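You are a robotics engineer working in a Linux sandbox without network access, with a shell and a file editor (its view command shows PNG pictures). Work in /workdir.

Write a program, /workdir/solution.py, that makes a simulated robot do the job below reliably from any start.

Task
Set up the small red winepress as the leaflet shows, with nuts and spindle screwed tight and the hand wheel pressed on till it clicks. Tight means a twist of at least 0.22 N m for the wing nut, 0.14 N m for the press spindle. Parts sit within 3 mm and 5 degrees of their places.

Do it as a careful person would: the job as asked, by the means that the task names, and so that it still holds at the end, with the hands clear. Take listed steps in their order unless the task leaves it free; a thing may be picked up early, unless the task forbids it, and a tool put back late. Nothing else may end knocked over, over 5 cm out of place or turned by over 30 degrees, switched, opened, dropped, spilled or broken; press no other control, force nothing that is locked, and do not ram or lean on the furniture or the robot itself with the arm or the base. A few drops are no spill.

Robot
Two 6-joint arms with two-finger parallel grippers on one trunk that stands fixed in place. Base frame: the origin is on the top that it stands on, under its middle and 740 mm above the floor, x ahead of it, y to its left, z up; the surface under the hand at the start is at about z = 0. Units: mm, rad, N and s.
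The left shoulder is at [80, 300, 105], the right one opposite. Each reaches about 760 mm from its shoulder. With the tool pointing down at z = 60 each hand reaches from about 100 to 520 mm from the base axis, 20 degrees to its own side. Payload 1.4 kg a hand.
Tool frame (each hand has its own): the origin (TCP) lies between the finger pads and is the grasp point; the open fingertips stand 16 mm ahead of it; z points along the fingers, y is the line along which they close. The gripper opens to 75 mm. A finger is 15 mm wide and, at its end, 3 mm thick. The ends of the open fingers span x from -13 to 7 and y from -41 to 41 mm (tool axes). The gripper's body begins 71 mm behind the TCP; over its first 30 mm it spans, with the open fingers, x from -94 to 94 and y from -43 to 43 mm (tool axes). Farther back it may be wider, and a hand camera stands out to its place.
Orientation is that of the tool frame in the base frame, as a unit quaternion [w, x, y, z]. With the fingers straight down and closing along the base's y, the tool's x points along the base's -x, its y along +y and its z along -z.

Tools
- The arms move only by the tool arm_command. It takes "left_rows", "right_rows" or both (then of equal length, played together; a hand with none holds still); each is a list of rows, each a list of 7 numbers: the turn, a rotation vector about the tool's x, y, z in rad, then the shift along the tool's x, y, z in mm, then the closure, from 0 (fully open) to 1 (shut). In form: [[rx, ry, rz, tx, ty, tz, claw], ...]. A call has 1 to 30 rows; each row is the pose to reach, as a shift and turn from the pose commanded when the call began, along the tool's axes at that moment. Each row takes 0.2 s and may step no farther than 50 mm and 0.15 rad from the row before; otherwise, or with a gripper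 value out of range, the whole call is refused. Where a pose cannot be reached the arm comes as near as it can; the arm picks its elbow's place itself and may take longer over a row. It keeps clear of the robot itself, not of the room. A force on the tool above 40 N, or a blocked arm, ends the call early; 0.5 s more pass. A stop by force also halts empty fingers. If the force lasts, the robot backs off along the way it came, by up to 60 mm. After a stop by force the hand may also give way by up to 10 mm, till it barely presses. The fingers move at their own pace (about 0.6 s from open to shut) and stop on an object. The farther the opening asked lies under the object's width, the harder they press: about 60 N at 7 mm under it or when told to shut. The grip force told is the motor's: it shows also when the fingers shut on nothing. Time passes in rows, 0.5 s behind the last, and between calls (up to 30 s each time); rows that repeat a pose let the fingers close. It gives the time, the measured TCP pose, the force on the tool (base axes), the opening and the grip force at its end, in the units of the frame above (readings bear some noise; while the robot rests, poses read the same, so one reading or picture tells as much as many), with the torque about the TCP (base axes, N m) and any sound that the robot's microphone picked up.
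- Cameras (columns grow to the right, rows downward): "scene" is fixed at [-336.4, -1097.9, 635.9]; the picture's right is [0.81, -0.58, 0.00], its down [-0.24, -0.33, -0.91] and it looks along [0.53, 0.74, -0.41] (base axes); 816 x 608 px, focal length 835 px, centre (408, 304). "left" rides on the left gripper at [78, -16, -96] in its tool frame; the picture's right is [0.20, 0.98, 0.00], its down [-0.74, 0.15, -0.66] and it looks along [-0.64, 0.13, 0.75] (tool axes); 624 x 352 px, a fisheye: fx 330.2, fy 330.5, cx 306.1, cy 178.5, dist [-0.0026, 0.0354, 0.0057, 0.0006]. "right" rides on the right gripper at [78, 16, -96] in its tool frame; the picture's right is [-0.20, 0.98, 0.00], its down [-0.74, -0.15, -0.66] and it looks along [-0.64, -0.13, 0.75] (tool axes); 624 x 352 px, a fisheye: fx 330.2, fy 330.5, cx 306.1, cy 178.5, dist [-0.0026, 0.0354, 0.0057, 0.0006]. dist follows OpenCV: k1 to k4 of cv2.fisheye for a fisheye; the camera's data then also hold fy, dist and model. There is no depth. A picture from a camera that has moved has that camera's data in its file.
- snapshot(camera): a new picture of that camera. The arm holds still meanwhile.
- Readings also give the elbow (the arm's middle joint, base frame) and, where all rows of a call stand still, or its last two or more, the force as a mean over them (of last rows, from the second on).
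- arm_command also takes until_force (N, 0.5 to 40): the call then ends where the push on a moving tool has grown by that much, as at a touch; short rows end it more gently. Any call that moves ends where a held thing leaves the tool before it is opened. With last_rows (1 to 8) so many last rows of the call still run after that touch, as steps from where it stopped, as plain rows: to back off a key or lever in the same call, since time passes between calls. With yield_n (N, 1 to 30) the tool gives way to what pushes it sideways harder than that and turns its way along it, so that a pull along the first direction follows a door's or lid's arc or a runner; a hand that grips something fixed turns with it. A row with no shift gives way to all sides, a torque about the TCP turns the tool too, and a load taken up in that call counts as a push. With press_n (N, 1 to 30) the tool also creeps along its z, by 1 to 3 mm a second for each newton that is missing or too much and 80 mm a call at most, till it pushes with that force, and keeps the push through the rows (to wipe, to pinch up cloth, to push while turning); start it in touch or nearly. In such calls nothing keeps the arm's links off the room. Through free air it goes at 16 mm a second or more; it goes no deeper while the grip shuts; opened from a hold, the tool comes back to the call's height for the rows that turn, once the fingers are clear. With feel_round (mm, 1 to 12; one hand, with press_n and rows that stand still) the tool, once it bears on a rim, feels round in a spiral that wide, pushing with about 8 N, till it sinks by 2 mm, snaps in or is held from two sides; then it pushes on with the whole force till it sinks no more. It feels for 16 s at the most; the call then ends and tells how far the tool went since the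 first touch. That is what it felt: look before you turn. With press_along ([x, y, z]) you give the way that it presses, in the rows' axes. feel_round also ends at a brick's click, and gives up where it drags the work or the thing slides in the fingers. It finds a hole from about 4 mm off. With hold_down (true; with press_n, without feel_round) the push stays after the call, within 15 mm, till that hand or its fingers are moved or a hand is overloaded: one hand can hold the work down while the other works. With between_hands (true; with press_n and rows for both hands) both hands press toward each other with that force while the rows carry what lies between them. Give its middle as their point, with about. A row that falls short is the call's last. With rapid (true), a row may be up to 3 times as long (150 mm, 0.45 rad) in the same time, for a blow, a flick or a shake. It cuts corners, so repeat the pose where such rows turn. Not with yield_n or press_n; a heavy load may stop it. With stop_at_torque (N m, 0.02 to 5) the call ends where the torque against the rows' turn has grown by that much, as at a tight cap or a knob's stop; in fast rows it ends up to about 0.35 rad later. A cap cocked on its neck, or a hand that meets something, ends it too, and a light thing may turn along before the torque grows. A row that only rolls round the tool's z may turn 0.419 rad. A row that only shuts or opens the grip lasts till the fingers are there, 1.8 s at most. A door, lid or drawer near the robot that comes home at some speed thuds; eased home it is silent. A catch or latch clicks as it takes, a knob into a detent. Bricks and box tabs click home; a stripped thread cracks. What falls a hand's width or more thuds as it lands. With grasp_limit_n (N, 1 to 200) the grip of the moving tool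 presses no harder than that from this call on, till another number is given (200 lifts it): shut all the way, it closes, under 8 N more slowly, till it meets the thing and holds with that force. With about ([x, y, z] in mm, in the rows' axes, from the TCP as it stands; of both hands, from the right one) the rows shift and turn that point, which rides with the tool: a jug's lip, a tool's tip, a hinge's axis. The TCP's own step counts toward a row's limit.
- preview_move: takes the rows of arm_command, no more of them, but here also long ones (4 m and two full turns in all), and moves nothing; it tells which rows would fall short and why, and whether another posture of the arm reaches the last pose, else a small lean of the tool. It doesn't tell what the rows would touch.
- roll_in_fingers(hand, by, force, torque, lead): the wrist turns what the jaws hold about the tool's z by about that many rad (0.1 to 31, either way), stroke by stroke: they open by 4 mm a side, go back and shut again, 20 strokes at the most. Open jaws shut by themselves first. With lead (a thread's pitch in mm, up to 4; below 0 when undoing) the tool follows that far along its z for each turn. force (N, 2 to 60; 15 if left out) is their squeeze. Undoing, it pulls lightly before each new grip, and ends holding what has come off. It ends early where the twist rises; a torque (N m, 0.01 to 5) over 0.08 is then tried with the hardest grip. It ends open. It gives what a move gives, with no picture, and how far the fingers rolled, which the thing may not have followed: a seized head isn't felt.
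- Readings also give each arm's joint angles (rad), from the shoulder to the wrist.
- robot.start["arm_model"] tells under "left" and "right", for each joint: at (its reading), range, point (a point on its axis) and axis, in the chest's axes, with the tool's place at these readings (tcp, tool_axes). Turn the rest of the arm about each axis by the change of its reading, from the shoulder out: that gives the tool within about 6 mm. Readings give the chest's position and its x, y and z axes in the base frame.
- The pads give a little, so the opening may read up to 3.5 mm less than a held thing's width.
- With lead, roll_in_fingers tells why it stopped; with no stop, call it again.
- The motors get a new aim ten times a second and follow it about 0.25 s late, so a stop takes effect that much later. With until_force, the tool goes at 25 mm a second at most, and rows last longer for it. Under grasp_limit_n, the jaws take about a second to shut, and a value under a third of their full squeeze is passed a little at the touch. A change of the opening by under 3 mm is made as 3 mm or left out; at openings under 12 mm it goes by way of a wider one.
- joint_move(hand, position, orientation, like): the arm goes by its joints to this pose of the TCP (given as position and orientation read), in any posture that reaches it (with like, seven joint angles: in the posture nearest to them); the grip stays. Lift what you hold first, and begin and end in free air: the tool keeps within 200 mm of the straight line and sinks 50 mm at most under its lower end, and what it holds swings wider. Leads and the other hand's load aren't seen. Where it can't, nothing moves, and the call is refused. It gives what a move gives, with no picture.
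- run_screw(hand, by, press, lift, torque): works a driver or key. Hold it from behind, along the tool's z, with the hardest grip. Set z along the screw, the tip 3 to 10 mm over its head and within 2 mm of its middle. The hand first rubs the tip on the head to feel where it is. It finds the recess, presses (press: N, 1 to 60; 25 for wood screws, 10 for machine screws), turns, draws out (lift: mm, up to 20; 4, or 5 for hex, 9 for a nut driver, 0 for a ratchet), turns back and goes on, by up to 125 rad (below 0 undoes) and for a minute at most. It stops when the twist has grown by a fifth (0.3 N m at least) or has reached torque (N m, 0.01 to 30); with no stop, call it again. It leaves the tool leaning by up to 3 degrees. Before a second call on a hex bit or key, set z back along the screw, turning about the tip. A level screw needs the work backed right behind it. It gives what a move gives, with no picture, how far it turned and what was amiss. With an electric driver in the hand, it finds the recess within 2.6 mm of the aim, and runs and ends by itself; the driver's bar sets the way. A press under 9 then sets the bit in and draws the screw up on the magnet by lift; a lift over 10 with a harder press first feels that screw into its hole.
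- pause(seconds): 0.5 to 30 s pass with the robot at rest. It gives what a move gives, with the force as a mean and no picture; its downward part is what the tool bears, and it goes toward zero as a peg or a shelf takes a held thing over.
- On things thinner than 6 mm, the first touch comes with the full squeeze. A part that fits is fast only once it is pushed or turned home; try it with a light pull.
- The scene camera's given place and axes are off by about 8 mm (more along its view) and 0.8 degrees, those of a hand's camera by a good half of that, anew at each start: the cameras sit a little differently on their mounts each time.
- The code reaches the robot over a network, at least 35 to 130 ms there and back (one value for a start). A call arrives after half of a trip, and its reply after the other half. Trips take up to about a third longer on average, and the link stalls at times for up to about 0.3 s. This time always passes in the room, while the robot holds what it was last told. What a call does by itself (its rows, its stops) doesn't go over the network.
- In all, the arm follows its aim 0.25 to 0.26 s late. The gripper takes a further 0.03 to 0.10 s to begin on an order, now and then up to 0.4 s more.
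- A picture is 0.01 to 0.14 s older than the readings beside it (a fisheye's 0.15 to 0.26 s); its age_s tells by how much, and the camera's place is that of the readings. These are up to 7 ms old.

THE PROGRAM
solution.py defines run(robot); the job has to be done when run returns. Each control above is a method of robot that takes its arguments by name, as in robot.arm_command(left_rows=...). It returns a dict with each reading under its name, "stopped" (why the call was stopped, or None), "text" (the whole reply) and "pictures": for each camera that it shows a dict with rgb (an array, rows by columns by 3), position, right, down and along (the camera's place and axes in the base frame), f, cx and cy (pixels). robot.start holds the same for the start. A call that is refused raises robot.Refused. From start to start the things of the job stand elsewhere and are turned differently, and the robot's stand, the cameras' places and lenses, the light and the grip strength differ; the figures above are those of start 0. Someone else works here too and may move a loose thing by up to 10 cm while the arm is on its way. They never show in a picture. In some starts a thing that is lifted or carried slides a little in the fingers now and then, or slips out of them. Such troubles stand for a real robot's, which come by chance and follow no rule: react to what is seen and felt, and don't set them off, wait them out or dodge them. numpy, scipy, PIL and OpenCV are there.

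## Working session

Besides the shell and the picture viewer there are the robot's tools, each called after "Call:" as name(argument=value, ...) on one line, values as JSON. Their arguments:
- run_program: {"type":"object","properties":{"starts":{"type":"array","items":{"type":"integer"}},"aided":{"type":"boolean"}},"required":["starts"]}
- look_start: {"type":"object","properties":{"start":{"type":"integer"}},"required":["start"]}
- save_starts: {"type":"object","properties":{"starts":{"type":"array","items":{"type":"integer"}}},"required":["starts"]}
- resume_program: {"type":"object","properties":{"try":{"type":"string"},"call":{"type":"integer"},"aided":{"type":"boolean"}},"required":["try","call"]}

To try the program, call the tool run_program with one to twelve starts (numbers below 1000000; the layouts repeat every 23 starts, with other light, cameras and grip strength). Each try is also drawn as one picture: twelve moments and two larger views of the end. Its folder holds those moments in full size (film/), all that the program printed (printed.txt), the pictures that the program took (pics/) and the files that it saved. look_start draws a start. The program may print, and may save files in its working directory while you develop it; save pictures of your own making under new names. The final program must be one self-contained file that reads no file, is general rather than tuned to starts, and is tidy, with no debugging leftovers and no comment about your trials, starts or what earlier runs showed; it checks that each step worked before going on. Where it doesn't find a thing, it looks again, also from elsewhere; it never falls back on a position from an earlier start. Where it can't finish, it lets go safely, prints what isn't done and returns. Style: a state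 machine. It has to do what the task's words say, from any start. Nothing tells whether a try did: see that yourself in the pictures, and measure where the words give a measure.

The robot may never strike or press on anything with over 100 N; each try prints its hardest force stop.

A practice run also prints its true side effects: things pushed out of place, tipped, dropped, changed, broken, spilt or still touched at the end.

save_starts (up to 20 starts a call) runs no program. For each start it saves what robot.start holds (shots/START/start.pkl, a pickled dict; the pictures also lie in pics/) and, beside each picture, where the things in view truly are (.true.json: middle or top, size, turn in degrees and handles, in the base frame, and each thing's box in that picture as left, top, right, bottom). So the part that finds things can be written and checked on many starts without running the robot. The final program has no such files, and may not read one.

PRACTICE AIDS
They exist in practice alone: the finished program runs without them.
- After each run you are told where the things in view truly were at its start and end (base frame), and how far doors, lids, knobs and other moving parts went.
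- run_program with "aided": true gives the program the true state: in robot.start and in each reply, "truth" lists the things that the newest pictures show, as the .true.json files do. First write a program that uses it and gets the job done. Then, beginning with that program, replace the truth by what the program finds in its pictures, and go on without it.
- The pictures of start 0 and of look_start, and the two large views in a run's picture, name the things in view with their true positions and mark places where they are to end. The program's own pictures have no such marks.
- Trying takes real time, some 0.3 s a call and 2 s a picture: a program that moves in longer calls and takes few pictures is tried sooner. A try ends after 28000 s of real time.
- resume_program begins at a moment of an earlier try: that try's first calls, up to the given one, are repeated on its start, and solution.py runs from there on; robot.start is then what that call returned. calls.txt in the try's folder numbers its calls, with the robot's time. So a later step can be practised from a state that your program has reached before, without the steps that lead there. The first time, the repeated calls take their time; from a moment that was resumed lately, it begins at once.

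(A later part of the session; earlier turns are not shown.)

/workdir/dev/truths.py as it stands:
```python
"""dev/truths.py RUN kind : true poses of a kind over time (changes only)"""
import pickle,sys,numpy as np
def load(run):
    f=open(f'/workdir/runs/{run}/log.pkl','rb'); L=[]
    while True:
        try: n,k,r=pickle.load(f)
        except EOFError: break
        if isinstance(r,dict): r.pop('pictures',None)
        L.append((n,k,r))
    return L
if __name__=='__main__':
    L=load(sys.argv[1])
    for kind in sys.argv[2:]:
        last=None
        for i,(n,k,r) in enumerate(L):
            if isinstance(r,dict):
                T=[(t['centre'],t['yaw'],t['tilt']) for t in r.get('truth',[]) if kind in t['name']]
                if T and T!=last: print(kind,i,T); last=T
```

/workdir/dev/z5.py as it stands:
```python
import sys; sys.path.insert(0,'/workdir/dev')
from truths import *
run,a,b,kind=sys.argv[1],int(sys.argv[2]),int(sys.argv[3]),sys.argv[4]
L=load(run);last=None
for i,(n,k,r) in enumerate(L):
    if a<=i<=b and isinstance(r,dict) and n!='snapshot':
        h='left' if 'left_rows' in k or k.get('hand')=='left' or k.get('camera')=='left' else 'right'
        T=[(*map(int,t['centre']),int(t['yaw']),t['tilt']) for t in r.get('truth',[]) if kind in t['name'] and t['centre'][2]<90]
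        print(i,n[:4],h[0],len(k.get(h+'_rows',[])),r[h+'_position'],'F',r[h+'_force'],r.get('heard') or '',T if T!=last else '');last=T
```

View /workdir/v/a.png

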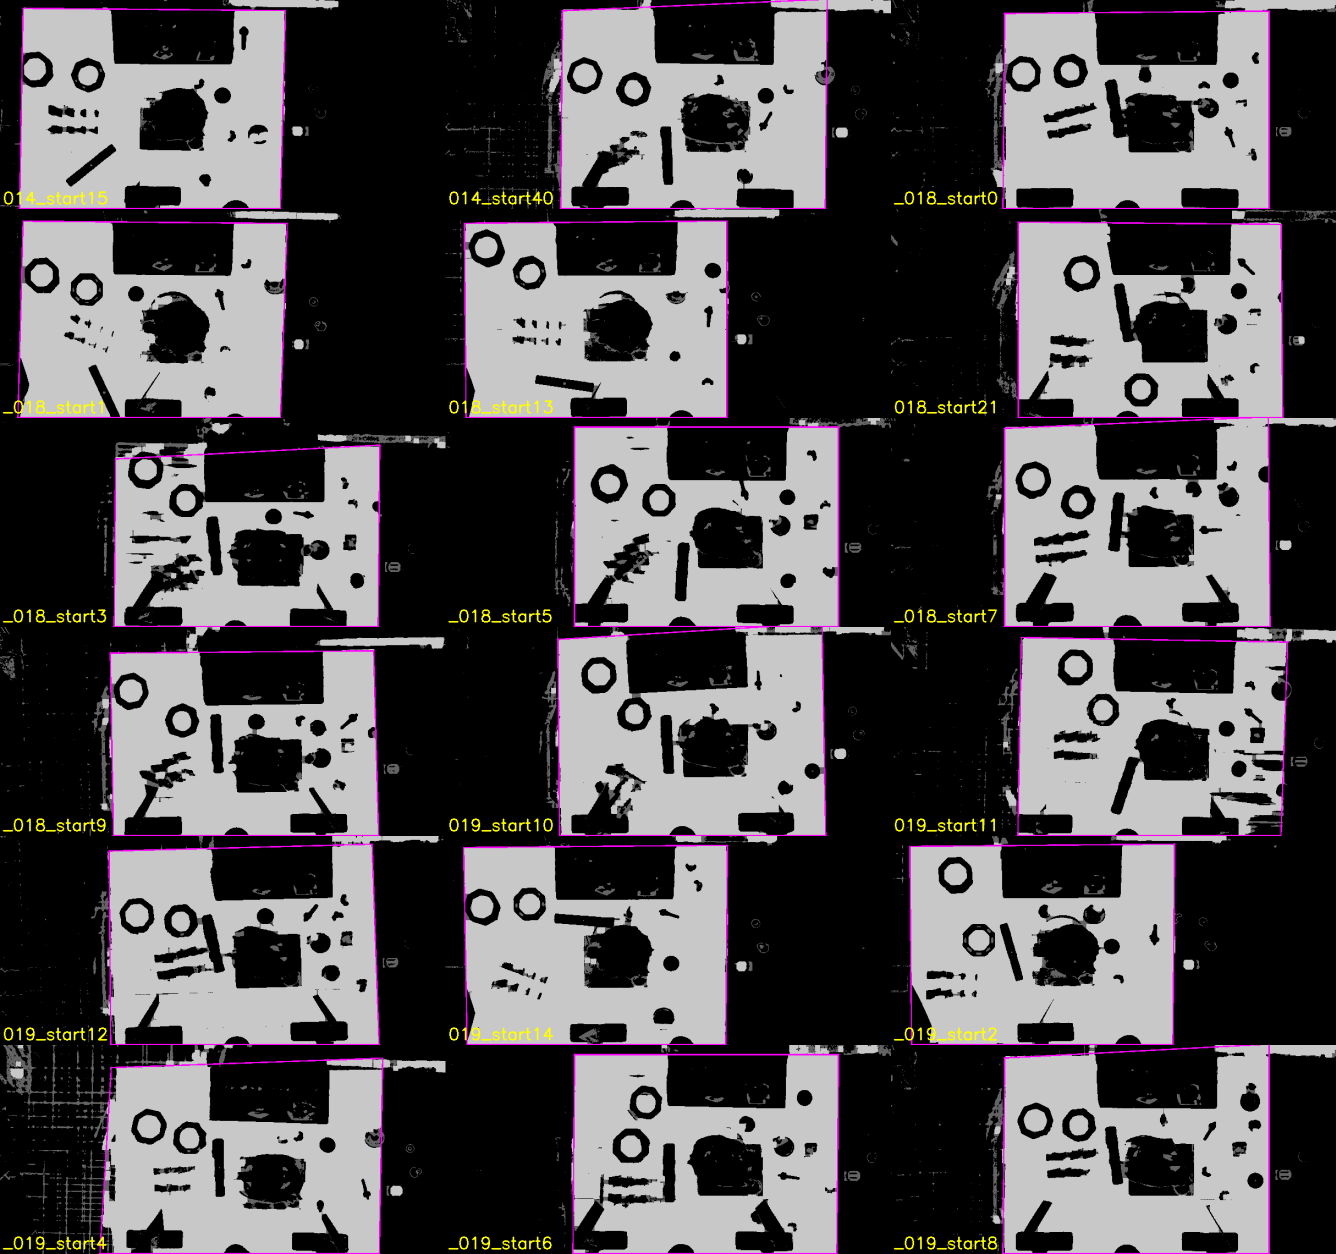

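```bash
cd /workdir && export OMP_NUM_THREADS=1 OPENBLAS_NUM_THREADS=1 && grep -n "locate\|TROUBLE\|DRAG\|reply" runs/019_start2/dev.txt | cut -c1-330 | tail -22; python3 dev/z5.py 019_start2 392 402 "xx" | cut -c1-200; sed -n '1,163p' src/10_geometry.py | sed -n '/^JOINT/,$p'
```

```text
84:[155]    reply {'heard': 'thud'}
85:[156] TROUBLE INSERT dropped on purpose
89:[165]  locate stave False [402.7  498.68 301.36] z axis [-0.48 -0.26  0.84] ([265.0, 544.0, 51.0], -93.0, 0)
90:[221]  locate stave True [ 70.55 442.79   6.  ] z axis [ 0. -1.  0.] ([207.0, 547.0, 51.0], -93.0, 0)
210:[395] DRAG stave t 975 real 1205 cpu 117
211:[398]    reply {'left hand out of reach, approached as far as the arm can': "row 15 (row 15: the arm would meet the robot's body; short by 9.0 mm and 0.0 rad)"}
212:[398] TROUBLE DRAG the left arm stopped short: out of reach
214:[400]    reply {'stopped in row 2 (left hand)': "the arm was blocked (arm near the robot's body); the commanded pose is now the measured one"}
215:[400] TROUBLE RECOVER the left arm stopped short: stopped in row 2 (left hand): the arm was blocked (arm near the robot's body); the commanded pose is now the measured one
218:[402] DRAG stave t 1001 real 1233 cpu 128
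219:[404]    reply {'left hand out of reach, approached as far as the arm can': "row 1 (row 1: the arm would meet the robot's body; short by 9.0 mm and 0.017 rad)"}
220:[404] TROUBLE DRAG the left arm stopped short: out of reach
223:[406] DRAG stave t 1016 real 1255 cpu 139
224:[408]    reply {'left hand out of reach, approached as far as the arm can': "row 1 (row 1: the arm would meet the robot's body; short by 6.0 mm and 0.017 rad)"}
225:[408] TROUBLE DRAG the left arm stopped short: out of reach
228:[410] DRAG stave t 1031 real 1278 cpu 151
229:[412]    reply {'left hand out of reach, approached as far as the arm can': "row 1 (row 1: the arm would meet the robot's body; short by 6.0 mm and 0.017 rad)"}
230:[412] TROUBLE DRAG the left arm stopped short: out of reach
392 arm_ l 2 [323.2, 209.7, 140.8] F [-0.5, -0.6, 0.2]  []
393 arm_ l 2 [323.2, 209.8, 140.8] F [-0.1, 0.4, 0.2]  
394 arm_ l 9 [322.4, 211.2, 194.5] F [-0.8, -0.8, -0.9]  
396 arm_ l 2 [321.9, 211.7, 194.8] F [-0.7, -0.5, -0.9]  
397 arm_ l 18 [183.6, 441.6, 122.1] F [1.5, -0.2, 0.9]  
398 arm_ l 17 [43.8, 415.5, 49.2] F [0.0, 1.6, -0.4]  
399 arm_ l 2 [43.5, 416.2, 49.2] F [0.4, -0.2, 0.8]  
400 arm_ l 5 [43.7, 415.7, 49.3] F [0.7, -1.4, -0.8]  
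401 arm_ l 5 [42.9, 415.6, 68.7] F [-0.3, 0.0, -1.1]  
402 join l 0 [43.7, 416.0, 68.6] F [0.6, -1.3, -0.2]  
JOINT_AXIS = (2, 1, 1, 1, 0, 2)
JOINT_LOW = np.array([-2.5, -1.535, 0.36, -1.535, -1.45, -2.059])
JOINT_HIGH = np.array([2.5, 2.059, 3.054, 1.535, 1.45, 2.059])
TCP_OFFSET = np.array([44.0, 0.0, 166.3])
LINK_MASSES = ((1, (0, 0, 132), 1.4), (2, (-55, 0, 125), 1.0), (3, (0, 0, 50), 0.45),
               (4, (0, 0, 0), 0.4), (5, (10, 0, 70), 0.8))


def links(q, side):
    """The frames of the six joints and of the tool."""
    q = np.asarray(q, float)
    steps = ((60, 300 * side, 0), (20, 0, 105), (0, 0, 264), (-60, 0, 245), (0, 0, 74), (0, 0, 0))
    frames, T = [], np.eye(4)
    for j, step in enumerate(steps):
        T = T @ shift(*step) @ turn(JOINT_AXIS[j], q[..., j])
        frames.append(T)
    return frames + [T @ shift(*TCP_OFFSET)]


def forward(q, side):
    return links(q, side)[-1]


def inverse(T, side):
    """Joint angles for a tool pose; out of reach, they break the elbow's limit."""
    R = T[..., :3, :3]
    wrist = T[..., :3, 3] - R @ TCP_OFFSET - [60, 300 * side, 105]
    q1 = heading(wrist)
    A = turn(2, -q1)[..., :3, :3] @ R
    q5 = -np.arcsin(np.clip(A[..., 1, 2], -1, 1))
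    q6 = np.arctan2(A[..., 1, 0], A[..., 1, 1])
    pitch = np.arctan2(A[..., 0, 2], A[..., 2, 2])
    r = norm(wrist[..., :2]) - 20 - 74 * np.sin(pitch)
    z = wrist[..., 2] - 74 * np.cos(pitch)
    upper, fore = 264.0, np.hypot(245, 60)
    bend = np.arccos(np.clip((r * r + z * z - upper ** 2 - fore ** 2) / (2 * upper * fore), -1, 1))
    q2 = np.arctan2(r, z) - np.arctan2(fore * np.sin(bend), upper + fore * np.cos(bend))
    q3 = bend + np.arctan2(60, 245)
    return np.stack([q1, q2, q3, wrap(pitch - q2 - q3), q5, q6], -1)


def joint_room(q):
    return np.minimum(q - JOINT_LOW, JOINT_HIGH - q).min(-1)


def jacobian(frames, point):
    """Rows per joint: the speed of a point on the tool, and the rate of turning."""
    axes = np.stack([frames[j][..., :3, JOINT_AXIS[j]] for j in range(6)], -2)
    levers = np.stack([point - frames[j][..., :3, 3] for j in range(6)], -2)
    return np.concatenate([np.cross(axes, levers), axes], -1)


def gravity_torque(q):
    frames, torque = links(q, 0), np.zeros(np.shape(q))
    for link, centre, mass in LINK_MASSES:
        rise = jacobian(frames, apply(frames[link], centre))[..., :link + 1, 2]
        torque[..., :link + 1] -= 9.81e-3 * mass * rise
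    return torque
```

```bash
cd /workdir && wc -l src/*.py && cat src/10_geometry.py src/20_shapes.py src/30_belief.py
```

```text
   163 src/10_geometry.py
   246 src/20_shapes.py
   160 src/30_belief.py
   238 src/40_vision.py
   252 src/50_search.py
   191 src/60_arm.py
   216 src/70_scene.py
   138 src/75_paths.py
   148 src/78_parts.py
   239 src/80_plans.py
   326 src/85_hands.py
   268 src/90_job.py
  2585 total
import enum
import functools
import itertools
import types
import typing

import cv2
import numpy as np
from scipy.sparse.csgraph import dijkstra
from scipy.spatial.transform import Rotation

# ---------------------------------------------------------------------------
# Rigid motions (4 x 4 matrices in mm; most functions also take stacks of them)
# ---------------------------------------------------------------------------

UP = np.array([0.0, 0.0, 1.0])
DEG = np.pi / 180
inv = np.linalg.inv


def norm(v):
    return np.linalg.norm(v, axis=-1)


def unit(v):
    return v / (norm(v)[..., None] + 1e-12)


def shift(x=0.0, y=0.0, z=0.0):
    x, y, z = np.broadcast_arrays(x, y, z)
    T = np.tile(np.eye(4), x.shape + (1, 1))
    T[..., 0, 3], T[..., 1, 3], T[..., 2, 3] = x, y, z
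    return T


def turn(axis, angle):
    angle = np.asarray(angle, float)
    i, j = (axis + 1) % 3, (axis + 2) % 3
    T = np.tile(np.eye(4), angle.shape + (1, 1))
    T[..., i, i] = T[..., j, j] = np.cos(angle)
    T[..., j, i], T[..., i, j] = np.sin(angle), -np.sin(angle)
    return T


def motion(v):
    """The motion of a six-vector: shift, then rotation vector."""
    v = np.asarray(v, float)
    T = shift(v[..., 0], v[..., 1], v[..., 2])
    R = Rotation.from_rotvec(np.array(v[..., 3:]).reshape(-1, 3)).as_matrix()
    T[..., :3, :3] = R.reshape(v.shape[:-1] + (3, 3))
    return T


def six_vector(T):
    w = Rotation.from_matrix(T[..., :3, :3].reshape(-1, 3, 3)).as_rotvec()
    return np.concatenate([T[..., :3, 3], w.reshape(T.shape[:-2] + (3,))], -1)


def apply(T, points):
    points = np.asarray(points)
    origin = T[..., None, :3, 3] if points.ndim > 1 else T[..., :3, 3]
    return points @ np.swapaxes(T[..., :3, :3], -1, -2) + origin


def adjoint(T):
    """Carries a small motion (a six-vector) from T's frame into its parent's."""
    R = T[:3, :3]
    return np.block([[R, np.cross(T[:3, 3], R.T).T], [np.zeros((3, 3)), R]])


def about(point, T):
    """The motion T, carried out about a point."""
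    return shift(*point) @ T @ shift(*-np.asarray(point, float))


def between(A, B, part):
    """Poses on the straight way from A to B."""
    return A @ motion(np.multiply.outer(part, six_vector(inv(A) @ B)))


def heading(v):
    return np.arctan2(v[..., 1], v[..., 0])


def angle_between(a, b):
    return np.arccos(np.clip((unit(a) * unit(b)).sum(-1), -1, 1))


def wrap(angle, period=2 * np.pi):
    return (angle + period / 2) % period - period / 2


def lattice(*axes):
    return np.stack(np.meshgrid(*axes, indexing="ij"), -1).reshape(-1, len(axes))


def span(reach, step):
    n = int(round(reach / step))
    return np.arange(-n, n + 1) * float(step)


# ---------------------------------------------------------------------------
# Kinematics. `side` is +1 for the left arm and -1 for the right one.
# ---------------------------------------------------------------------------

JOINT_AXIS = (2, 1, 1, 1, 0, 2)
JOINT_LOW = np.array([-2.5, -1.535, 0.36, -1.535, -1.45, -2.059])
JOINT_HIGH = np.array([2.5, 2.059, 3.054, 1.535, 1.45, 2.059])
TCP_OFFSET = np.array([44.0, 0.0, 166.3])
LINK_MASSES = ((1, (0, 0, 132), 1.4), (2, (-55, 0, 125), 1.0), (3, (0, 0, 50), 0.45),
               (4, (0, 0, 0), 0.4), (5, (10, 0, 70), 0.8))


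def links(q, side):
    """The frames of the six joints and of the tool."""
    q = np.asarray(q, float)
    steps = ((60, 300 * side, 0), (20, 0, 105), (0, 0, 264), (-60, 0, 245), (0, 0, 74), (0, 0, 0))
    frames, T = [], np.eye(4)
    for j, step in enumerate(steps):
        T = T @ shift(*step) @ turn(JOINT_AXIS[j], q[..., j])
        frames.append(T)
    return frames + [T @ shift(*TCP_OFFSET)]


def forward(q, side):
    return links(q, side)[-1]


def inverse(T, side):
    """Joint angles for a tool pose; out of reach, they break the elbow's limit."""
    R = T[..., :3, :3]
    wrist = T[..., :3, 3] - R @ TCP_OFFSET - [60, 300 * side, 105]
    q1 = heading(wrist)
    A = turn(2, -q1)[..., :3, :3] @ R
    q5 = -np.arcsin(np.clip(A[..., 1, 2], -1, 1))
    q6 = np.arctan2(A[..., 1, 0], A[..., 1, 1])
    pitch = np.arctan2(A[..., 0, 2], A[..., 2, 2])
    r = norm(wrist[..., :2]) - 20 - 74 * np.sin(pitch)
    z = wrist[..., 2] - 74 * np.cos(pitch)
    upper, fore = 264.0, np.hypot(245, 60)
    bend = np.arccos(np.clip((r * r + z * z - upper ** 2 - fore ** 2) / (2 * upper * fore), -1, 1))
    q2 = np.arctan2(r, z) - np.arctan2(fore * np.sin(bend), upper + fore * np.cos(bend))
    q3 = bend + np.arctan2(60, 245)
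    return np.stack([q1, q2, q3, wrap(pitch - q2 - q3), q5, q6], -1)


def joint_room(q):
    return np.minimum(q - JOINT_LOW, JOINT_HIGH - q).min(-1)


def jacobian(frames, point):
    """Rows per joint: the speed of a point on the tool, and the rate of turning."""
    axes = np.stack([frames[j][..., :3, JOINT_AXIS[j]] for j in range(6)], -2)
    levers = np.stack([point - frames[j][..., :3, 3] for j in range(6)], -2)
    return np.concatenate([np.cross(axes, levers), axes], -1)


def gravity_torque(q):
    frames, torque = links(q, 0), np.zeros(np.shape(q))
    for link, centre, mass in LINK_MASSES:
        rise = jacobian(frames, apply(frames[link], centre))[..., :link + 1, 2]
        torque[..., :link + 1] -= 9.81e-3 * mass * rise
    return torque
# ---------------------------------------------------------------------------
# Shapes of the parts and of the gripper
# ---------------------------------------------------------------------------

def polygon(radius, z, corners, at=(0, 0)):
    """A level regular polygon. Up to eight corners, the radius is that of its flats."""
    a = (np.arange(corners) + 0.5) * 2 * np.pi / corners
    r = radius / np.cos(np.pi / corners) if corners <= 8 else radius
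    return np.c_[at[0] + r * np.cos(a), at[1] + r * np.sin(a), np.full(corners, float(z))]


def rectangle(a, b, z, at=(0, 0)):
    return np.array([(a, b, z), (-a, b, z), (-a, -b, z), (a, -b, z)], float) + [*at, 0]


class Shape:
    """A rigid body: triangles that hide things, edges that show, solids to keep clear of."""

    def __init__(self):
        self.triangles = np.zeros((0, 3, 3))
        self.ends = np.zeros((0, 2, 3))
        self.normals = np.zeros((0, 2, 3))
        self.sharp = np.zeros(0, bool)
        self.solids = []

    def middle(self):
        return (self.ends.min((0, 1)) + self.ends.max((0, 1))) / 2

    def radius(self):
        return norm(self.ends - self.middle).max()

    def skin(self):
        """Points spread evenly over the surface."""
        a, b, c = np.swapaxes(self.triangles, 0, 1)
        areas = np.cumsum(norm(np.cross(b - a, c - a)))
        faces = np.searchsorted(areas, (np.arange(150) + 0.5) / 150 * areas[-1])
        return np.einsum("pk,pkd->pd", np.random.default_rng(0).dirichlet([1, 1, 1], 150), self.triangles[faces])

    def add_edges(self, a, b, n1, n2, sharp):
        self.ends = np.r_[self.ends, np.stack([a, b], 1)]
        self.normals = np.r_[self.normals, np.stack([n1 + 0 * a, n2 + 0 * a], 1)]
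        self.sharp = np.r_[self.sharp, sharp | np.zeros(len(a), bool)]

    def loft(self, rings, closed=False, T=np.eye(4), unseen=()):
        """Skins a stack of rings; the last joins the first if closed, else both get a lid."""
        rings = apply(T, np.array(rings, float))
        if closed:
            low, high = rings, np.roll(rings, -1, 0)
        else:
            first, last = (0 * ring + ring.mean(0) for ring in rings[[0, -1]])
            low, high = np.r_[[first], rings], np.r_[rings, [last]]
        low_next, high_next = np.roll(low, -1, 1), np.roll(high, -1, 1)
        normals = unit(np.cross(high_next - low, high - low_next))
        faces = np.r_[np.stack([low, low_next, high_next], 2), np.stack([low, high_next, high], 2)]
        faces = faces.reshape(-1, 3, 3)
        areas = norm(np.cross(faces[:, 1] - faces[:, 0], faces[:, 2] - faces[:, 0]))
        self.triangles = np.r_[self.triangles, faces[areas > 1e-6]]
        for k, ring in enumerate(rings):
            n1, n2 = normals[[k - 1, k] if closed else [k, k + 1]]
            if k not in unseen:
                self.add_edges(ring, np.roll(ring, -1, 0), n1, n2, (n1 * n2).sum(1) < 0.85)
        for a, b, n1 in zip(low, high, normals):
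            n2 = np.roll(n1, 1, 0)
            if np.ptp(n1, axis=0).max() > 0.05:
                self.add_edges(a, b, n1, n2, (n1 * n2).sum(1) < 0.85)
        return self

    def lathe(self, profile, corners=24, at=(0, 0), closed=False, unseen=()):
        self.loft([polygon(r, z, corners, at) for r, z in profile], closed, unseen=unseen)
        return self

    def box(self, a, b, z0, z1, at=(0, 0), T=np.eye(4)):
        self.loft([rectangle(a, b, z0, at), rectangle(a, b, z1, at)], T=T)
        return self.brick(a, b, z0, z1, at, T)

    def mark(self, ring, T=np.eye(4)):
        """A line on a face that looks up, such as the rim of a hole."""
        ring = apply(T, ring)
        self.add_edges(ring, np.roll(ring, -1, 0), T[:3, 2], T[:3, 2], True)
        return self

    def brick(self, a, b, z0, z1, at=(0, 0), T=np.eye(4)):
        self.solids.append((inv(T @ shift(*at, (z0 + z1) / 2)), np.array([a, b, (z1 - z0) / 2]), None))
        return self

    def tube(self, r0, r1, z0, z1, at=(0, 0)):
        r0 = r0 or -r1
        half = np.array([r1 - r0, z1 - z0]) / 2
        self.solids.append((inv(shift(*at, (z0 + z1) / 2)), half, (r0 + r1) / 2))
        return self

    def distance(self, points):
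        """Signed distance of points, in the shape's frame, from its solids."""
        nearest = np.inf
        for into, half, radius in self.solids:
            p = points @ into[:3, :3].T + into[:3, 3]
            if radius is not None:
                p = np.stack([np.hypot(p[..., 0], p[..., 1]) - radius, p[..., 2]], -1)
            out = np.abs(p) - half
            nearest = np.minimum(nearest, norm(np.maximum(out, 0)) + np.minimum(out.max(-1), 0))
        return nearest


POST_Y, SHOULDER_Z, STUD_TOP = 90.0, 166.3, 192.0
TRAY_FLOOR, PLATE_TOP, BOARD_TOP, WEB_TOP = 56.0, 60.0, 6.0, 9.0
BEAKER_SPOT, SPOT_TOP = (-90.0, -90.0), 7.0
SLOT_RADIUS, RING_HEIGHT, STAVE_LENGTH = 47.4, 22.0, 90.0
HOOP_SKIRT, YOKE_HEIGHT, PLUNGER_HEIGHT, PARCEL_HEIGHT = 13.0, 14.0, 66.0, 36.0
SHANK_LENGTH, HEX_TOP, PEG_TOP = 48.1, 64.2, 78.0
LEAFLET_LEAN = turn(1, -60 * DEG)
RACK_PLACES = [shift(x, y, 6.0) for x in (-64.5, -21.5, 21.5, 64.5) for y in (-29.25, 29.25)]


def make_press():
    press = Shape().lathe([(78, 52), (78, 66), (74, 66), (74, TRAY_FLOOR)], 48)
    press.lathe([(37.4, TRAY_FLOOR), (37.4, PLATE_TOP)], 8)
    press.tube(0, 78, 0, TRAY_FLOOR).tube(74, 78, 52, 66).box(15, 103, 33, 48)
    for y in (-POST_Y, POST_Y):
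        press.lathe([(7.4, 48), (7.4, SHOULDER_Z), (4, SHOULDER_Z), (4, STUD_TOP)], 20, (0, y))
        press.tube(0, 7.4, 48, SHOULDER_Z, (0, y)).tube(0, 4, SHOULDER_Z, STUD_TOP, (0, y))
    press.box(15, 8.6, 51, 63, (93, 0), turn(2, -135 * DEG))
    press.box(96.6, 115.6, 0, BOARD_TOP, (-27, -8))
    for radius in (28.5, 30.5):
        press.mark(polygon(radius, BOARD_TOP, 32, BEAKER_SPOT))
    return press


def make_ring():
    ring = Shape().lathe([(56.6, 0), (56.6, RING_HEIGHT), (38, RING_HEIGHT), (38, 0)], 8, closed=True)
    for k in range(8):
        ring.mark(rectangle(6.3, 13.3, RING_HEIGHT, (SLOT_RADIUS, 0)), turn(2, k * np.pi / 4))
    return ring.tube(39, 59, 0, RING_HEIGHT)


def make_hoop():
    profile = [(57.9, 0), (57.9, 17), (42.9, 17), (42.9, HOOP_SKIRT), (54.5, HOOP_SKIRT), (54.5, 0)]
    return Shape().lathe(profile, 8, closed=True, unseen=(3, 4, 5)).tube(44, 60, 0, 17)


def make_plunger():
    profile = [(36.5, 0), (36.5, 10.9), (13.95, 11.9), (13.95, 63.5), (13.3, 64), (13.85, 64), (13.85, PLUNGER_HEIGHT)]
    return Shape().lathe(profile, 32, unseen=(4, 5)).tube(0, 36.5, 0, 11).tube(0, 14, 0, PLUNGER_HEIGHT)


def make_yoke():
    yoke = Shape().box(104.7, 13.9, 0, YOKE_HEIGHT).mark(polygon(7.9, YOKE_HEIGHT, 16))
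    for x in (-POST_Y, POST_Y):
        yoke.mark(polygon(4.9, YOKE_HEIGHT, 16, (x, 0)))
    return yoke


def make_nut():
    nut = Shape().lathe([(8.4, 0), (8.4, 11.1), (4.2, 11.1), (4.2, 0)], 20, closed=True)
    wing = np.array([(7.3, 3), (18.8, 8.4), (18.8, 21.8), (12, 21.8), (7.3, 11.6)])
    for angle in (0, np.pi):
        faces = [np.c_[wing, np.full(5, side)] for side in (-1.8, 1.8)]
        nut.loft(faces, T=turn(2, angle) @ turn(0, np.pi / 2))
    return nut.tube(0, 8.4, 0, 11.1).brick(18.8, 1.8, 7, 21.8)


def make_spindle():
    spindle = Shape().lathe([(6.9, 0), (6.9, SHANK_LENGTH)], 20).tube(0, 7, 0, PEG_TOP)
    spindle.lathe([(13, SHANK_LENGTH), (13, HEX_TOP)], 6).tube(0, 14, SHANK_LENGTH, HEX_TOP)
    return spindle.lathe([(4, HEX_TOP), (4, PEG_TOP - 1)], 20)


def make_wheel():
    profile = [(29, 2), (29, 12), (25, 14), (23, WEB_TOP), (11, WEB_TOP), (9, 14), (5.3, 14), (5.3, 0)]
    return Shape().lathe(profile, 32, closed=True, unseen=(7,)).tube(0, 29, 0, 13)


def make_rack(stave_places=()):
    rack = Shape().box(85.9, 54, 0, 25.7)
    for place in stave_places:
        rack.box(6, 13, 20, STAVE_LENGTH, T=place)
    return rack


SHAPES = {
    "press": make_press(),
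    "ring": make_ring(),
    "hoop": make_hoop(),
    "yoke": make_yoke(),
    "nut": make_nut(),
    "spindle": make_spindle(),
    "wheel": make_wheel(),
    "stave": Shape().loft([rectangle(3.6, 10.6, 0), rectangle(6, 13, 2.4), rectangle(6, 13, STAVE_LENGTH)])
                    .brick(6, 13, 0, STAVE_LENGTH),
    "beaker": Shape().lathe([(25.5, 0), (27.1, 40), (24, 40), (22, 4)], 32, unseen=(3,)).tube(0, 26.5, 0, 40),
    "parcel": Shape().lathe([(25.4, 0), (29.1, 7.6), (29.2, 28.4), (25.4, PARCEL_HEIGHT)])
                     .tube(0, 29, 0, PARCEL_HEIGHT),
    "plunger": make_plunger(),
    "block": Shape().box(26.8, 26.8, 0, 34).mark(polygon(8, 34, 16)),
    "rack": make_rack(),
    "leaflet": Shape().box(168, 211, -3, 0, (168, 0), LEAFLET_LEAN).brick(168, 211, -40, 0, (168, 0), LEAFLET_LEAN),
}

FINGER_SECTIONS = ((-71, -65, -8, 4.5, 25), (-60, -65, 7, 5, 25), (-51, -64.8, 6.5, 3.35, 24.4),
                   (-10.5, -28.8, 6.5, 0.8, 7.6), (16, -5.1, 6.5, -0.1, 2.9))


def make_finger(side, sections, grown=0.0):
    """Sections along the tool's z give the finger's back, front, inner and outer faces."""
    rings = np.array([[(front + grown, outer + grown, z), (0.6 * back if z < 16 else back, outer + grown, z),
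                       (back - grown, inner - grown, z), (front + grown, inner - grown, z)]
                      for z, back, front, inner, outer in sections], float) * [1, side, 1]
    rings[-1, :, 2] += grown
    return Shape().loft(rings[:, ::side], unseen=(0,))


FINGERS = {side: make_finger(side, FINGER_SECTIONS[2:]) for side in (1, -1)}
THICK_FINGERS = {side: make_finger(side, FINGER_SECTIONS, 1.5) for side in (1, -1)}
GRIPPER_BODY = Shape().box(45, 70, -100, -62, (-36, 0))


def gripper_triangles(opening):
    fingers = [THICK_FINGERS[side].triangles + [0, side * opening / 2, 0] for side in (1, -1)]
    return np.concatenate([GRIPPER_BODY.triangles, *fingers])


def make_finger_balls():
    """Balls (x, y, z, radius) on the faces of the finger on the +y side, with the gripper shut."""
    sections = np.array(FINGER_SECTIONS)
    balls = []
    for z in (16, 10, 3, -4, -11, -20, -30, -40, -51, -61, -70):
        _, _, front, inner, outer = (np.interp(z, sections[:, 0], column) for column in sections.T)
        back = np.interp(z, (-68, -10.5, 16), (-94, -28.8, -5))
        for x in np.linspace(back, front, int((front - back) / 11) + 2):
            balls += [(x, y, z, max(0, -z) / 30) for y in (inner, outer)]
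    return np.array(balls)


FINGER_BALLS = make_finger_balls()
HAND_BALLS = np.array([(x, y, -80, 17) for x in (-76, -44, -12) for y in (-30, 0, 30)]
                      + [(-44, 0, z, 38) for z in (-110, -140, -170)] + [(20, 0, -118, 14), (50, 0, -108, 14)])
CAMERA_BALL = np.array([82, -16, -101, 23])
LINK_BALLS = {1: np.array([(0, 0, z, 48) for z in (130, 200, 264)]),
              2: np.array([(-30, 0, 25, 48)] + [(-60, 0, z, 36) for z in (70, 115, 160, 205)]),
              3: np.array([(0, 0, 0, 48), (-30, 0, 40, 42), (-58, 0, 74, 42)])}
UPPER_ARM = Shape().tube(0, 57, -40, 280)
STAND = Shape().tube(0, 52, 0, 800)
for base_y in (-300, 300):
    STAND.tube(0, 58, 0, 150, (60, base_y)).brick(38, 102, 0, 10, (50, base_y))
# ---------------------------------------------------------------------------
# What is known about the arms and the things: one Gaussian over a tree of frames
# ---------------------------------------------------------------------------

class Unknown:
    """A pose or a list of numbers that the belief estimates."""

    def __init__(self, value, at):
        self.value, self.at = value, at


class Belief:
    def __init__(self):
        self.unknowns = []
        self.cov = np.zeros((0, 0))

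    def add(self, value, spread):
        size = len(self.cov)
        self.unknowns.append(Unknown(value, slice(size, size + len(spread))))
        self.cov = np.pad(self.cov, (0, len(spread)))
        self.reset(self.unknowns[-1], value, spread)
        return self.unknowns[-1]

    def drop_after(self, count):
        del self.unknowns[count:]
        size = self.unknowns[-1].at.stop
        self.cov = self.cov[:size, :size]

    def reset(self, unknown, value, spread):
        unknown.value = value
        self.cov[unknown.at] = self.cov[:, unknown.at] = 0
        self.loosen(unknown, spread)

    def loosen(self, unknown, spread):
        """Adds doubt: standard deviations, or a matrix whose columns are independent errors."""
        root = np.diag(spread) if np.ndim(spread) == 1 else spread
        self.cov[unknown.at, unknown.at] += root @ root.T

    def fade(self, unknown, kept, spread):
        """Lets a list of numbers drift back toward zero with the given spread."""
        unknown.value = unknown.value * kept
        self.cov[unknown.at] *= kept
        self.cov[:, unknown.at] *= kept
        self.loosen(unknown, np.sqrt(1 - kept ** 2) * spread)

    def save(self):
        return [unknown.value for unknown in self.unknowns], self.cov.copy()

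    def restore(self, saved):
        for unknown, value in zip(self.unknowns, saved[0]):
            unknown.value = value
        self.cov = saved[1].copy()

    def update(self, rounds):
        """Iterated Kalman update. Each round lists (Jacobian, information, gradient) terms."""
        before, size = self.save()[0], len(self.cov)
        change, cov = np.zeros(size), self.cov
        for terms in rounds:
            information, gradient = np.zeros((size, size)), np.zeros(size)
            for G, H, g in terms:
                used = np.flatnonzero(G.any(0))
                information[np.ix_(used, used)] += G[:, used].T @ H @ G[:, used]
                gradient += g @ G
            cov = np.linalg.solve(np.eye(size) + self.cov @ information, self.cov)
            change = cov @ (gradient + information @ change)
            for unknown, value in zip(self.unknowns, before):
                step = change[unknown.at]
                unknown.value = value + step if value.ndim == 1 else value @ motion(step)
        self.cov = (cov + cov.T) / 2


class Frame:
    """A frame whose pose in its parent frame is estimated."""

    def __init__(self, belief, parent, local):
        self.belief, self.parent, self.local = belief, parent, local

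    @property
    def pose(self):
        return self.parent.pose @ self.local.value if self.parent else self.local.value

    def jacobian(self):
        """How the frame moves in the world with each number of the belief."""
        G = self.parent.jacobian() if self.parent else np.zeros((6, len(self.belief.cov)))
        G[:, self.local.at] += adjoint(self.pose)
        return G

    def relative(self, other):
        """This frame as the other sees it, and the Jacobian of that in its own axes."""
        pose = self.pose
        return inv(other.pose) @ pose, adjoint(inv(pose)) @ (self.jacobian() - other.jacobian())


class Tool(Frame):
    """The true tool frame: joint readings plus their offsets, flex under gravity and slack."""

    def __init__(self, base, side, errors, slack, q):
        super().__init__(base.belief, base, None)
        self.side, self.errors, self.slack, self.q = side, errors, slack, q

    def joint_error(self, q):
        offset, flex = self.errors.value.reshape(2, 6)
        return offset + flex * gravity_torque(q) + self.slack.value

    def frames(self, q):
        return self.parent.pose @ np.array(links(q + self.joint_error(q), self.side))

    def pose_at(self, q):
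        return self.parent.pose @ forward(q + self.joint_error(q), self.side)

    def joints_for(self, pose):
        """The joint readings at which the tool truly has this pose."""
        true = inverse(inv(self.parent.pose) @ pose, self.side)
        return true - self.joint_error(true - self.joint_error(true))

    @property
    def pose(self):
        return self.pose_at(self.q)

    def jacobian(self):
        columns = jacobian(self.frames(self.q), np.zeros(3)).T
        G = self.parent.jacobian()
        G[:, self.errors.at] = np.c_[columns, columns * gravity_torque(self.q)]
        G[:, self.slack.at] = columns
        return G


class Thing(Frame):
    """A part, lying on the table, seated on another part or held by a tool."""

    def __init__(self, belief, kind):
        super().__init__(belief, None, belief.add(np.eye(4), np.zeros(6)))
        self.kind, self.shape = kind, SHAPES[kind]
        self.found = self.seated = False
        self.missed_at = []

    @property
    def known(self):
        return self.found and getattr(self.parent, "known", True)

    @property
    def root(self):
        """The thing at the bottom of the pile that this one is in."""
        return self.parent.root if isinstance(self.parent, Thing) else self

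    @property
    def middle(self):
        return apply(self.pose, self.shape.middle)

    def errors(self, spread, frame):
        """Errors along and about a frame's axes (else the world's, through the middle) in the thing's own."""
        return adjoint(inv(self.pose) @ (shift(*self.middle) if frame is None else frame)) * spread

    def put(self, pose, spread, parent=None, frame=None):
        self.parent, self.found = parent, True
        self.local.value = inv(parent.pose) @ pose if parent else pose
        self.belief.reset(self.local, self.local.value, self.errors(spread, frame))

    def loosen(self, spread, frame=None):
        self.belief.loosen(self.local, self.errors(spread, frame))
```

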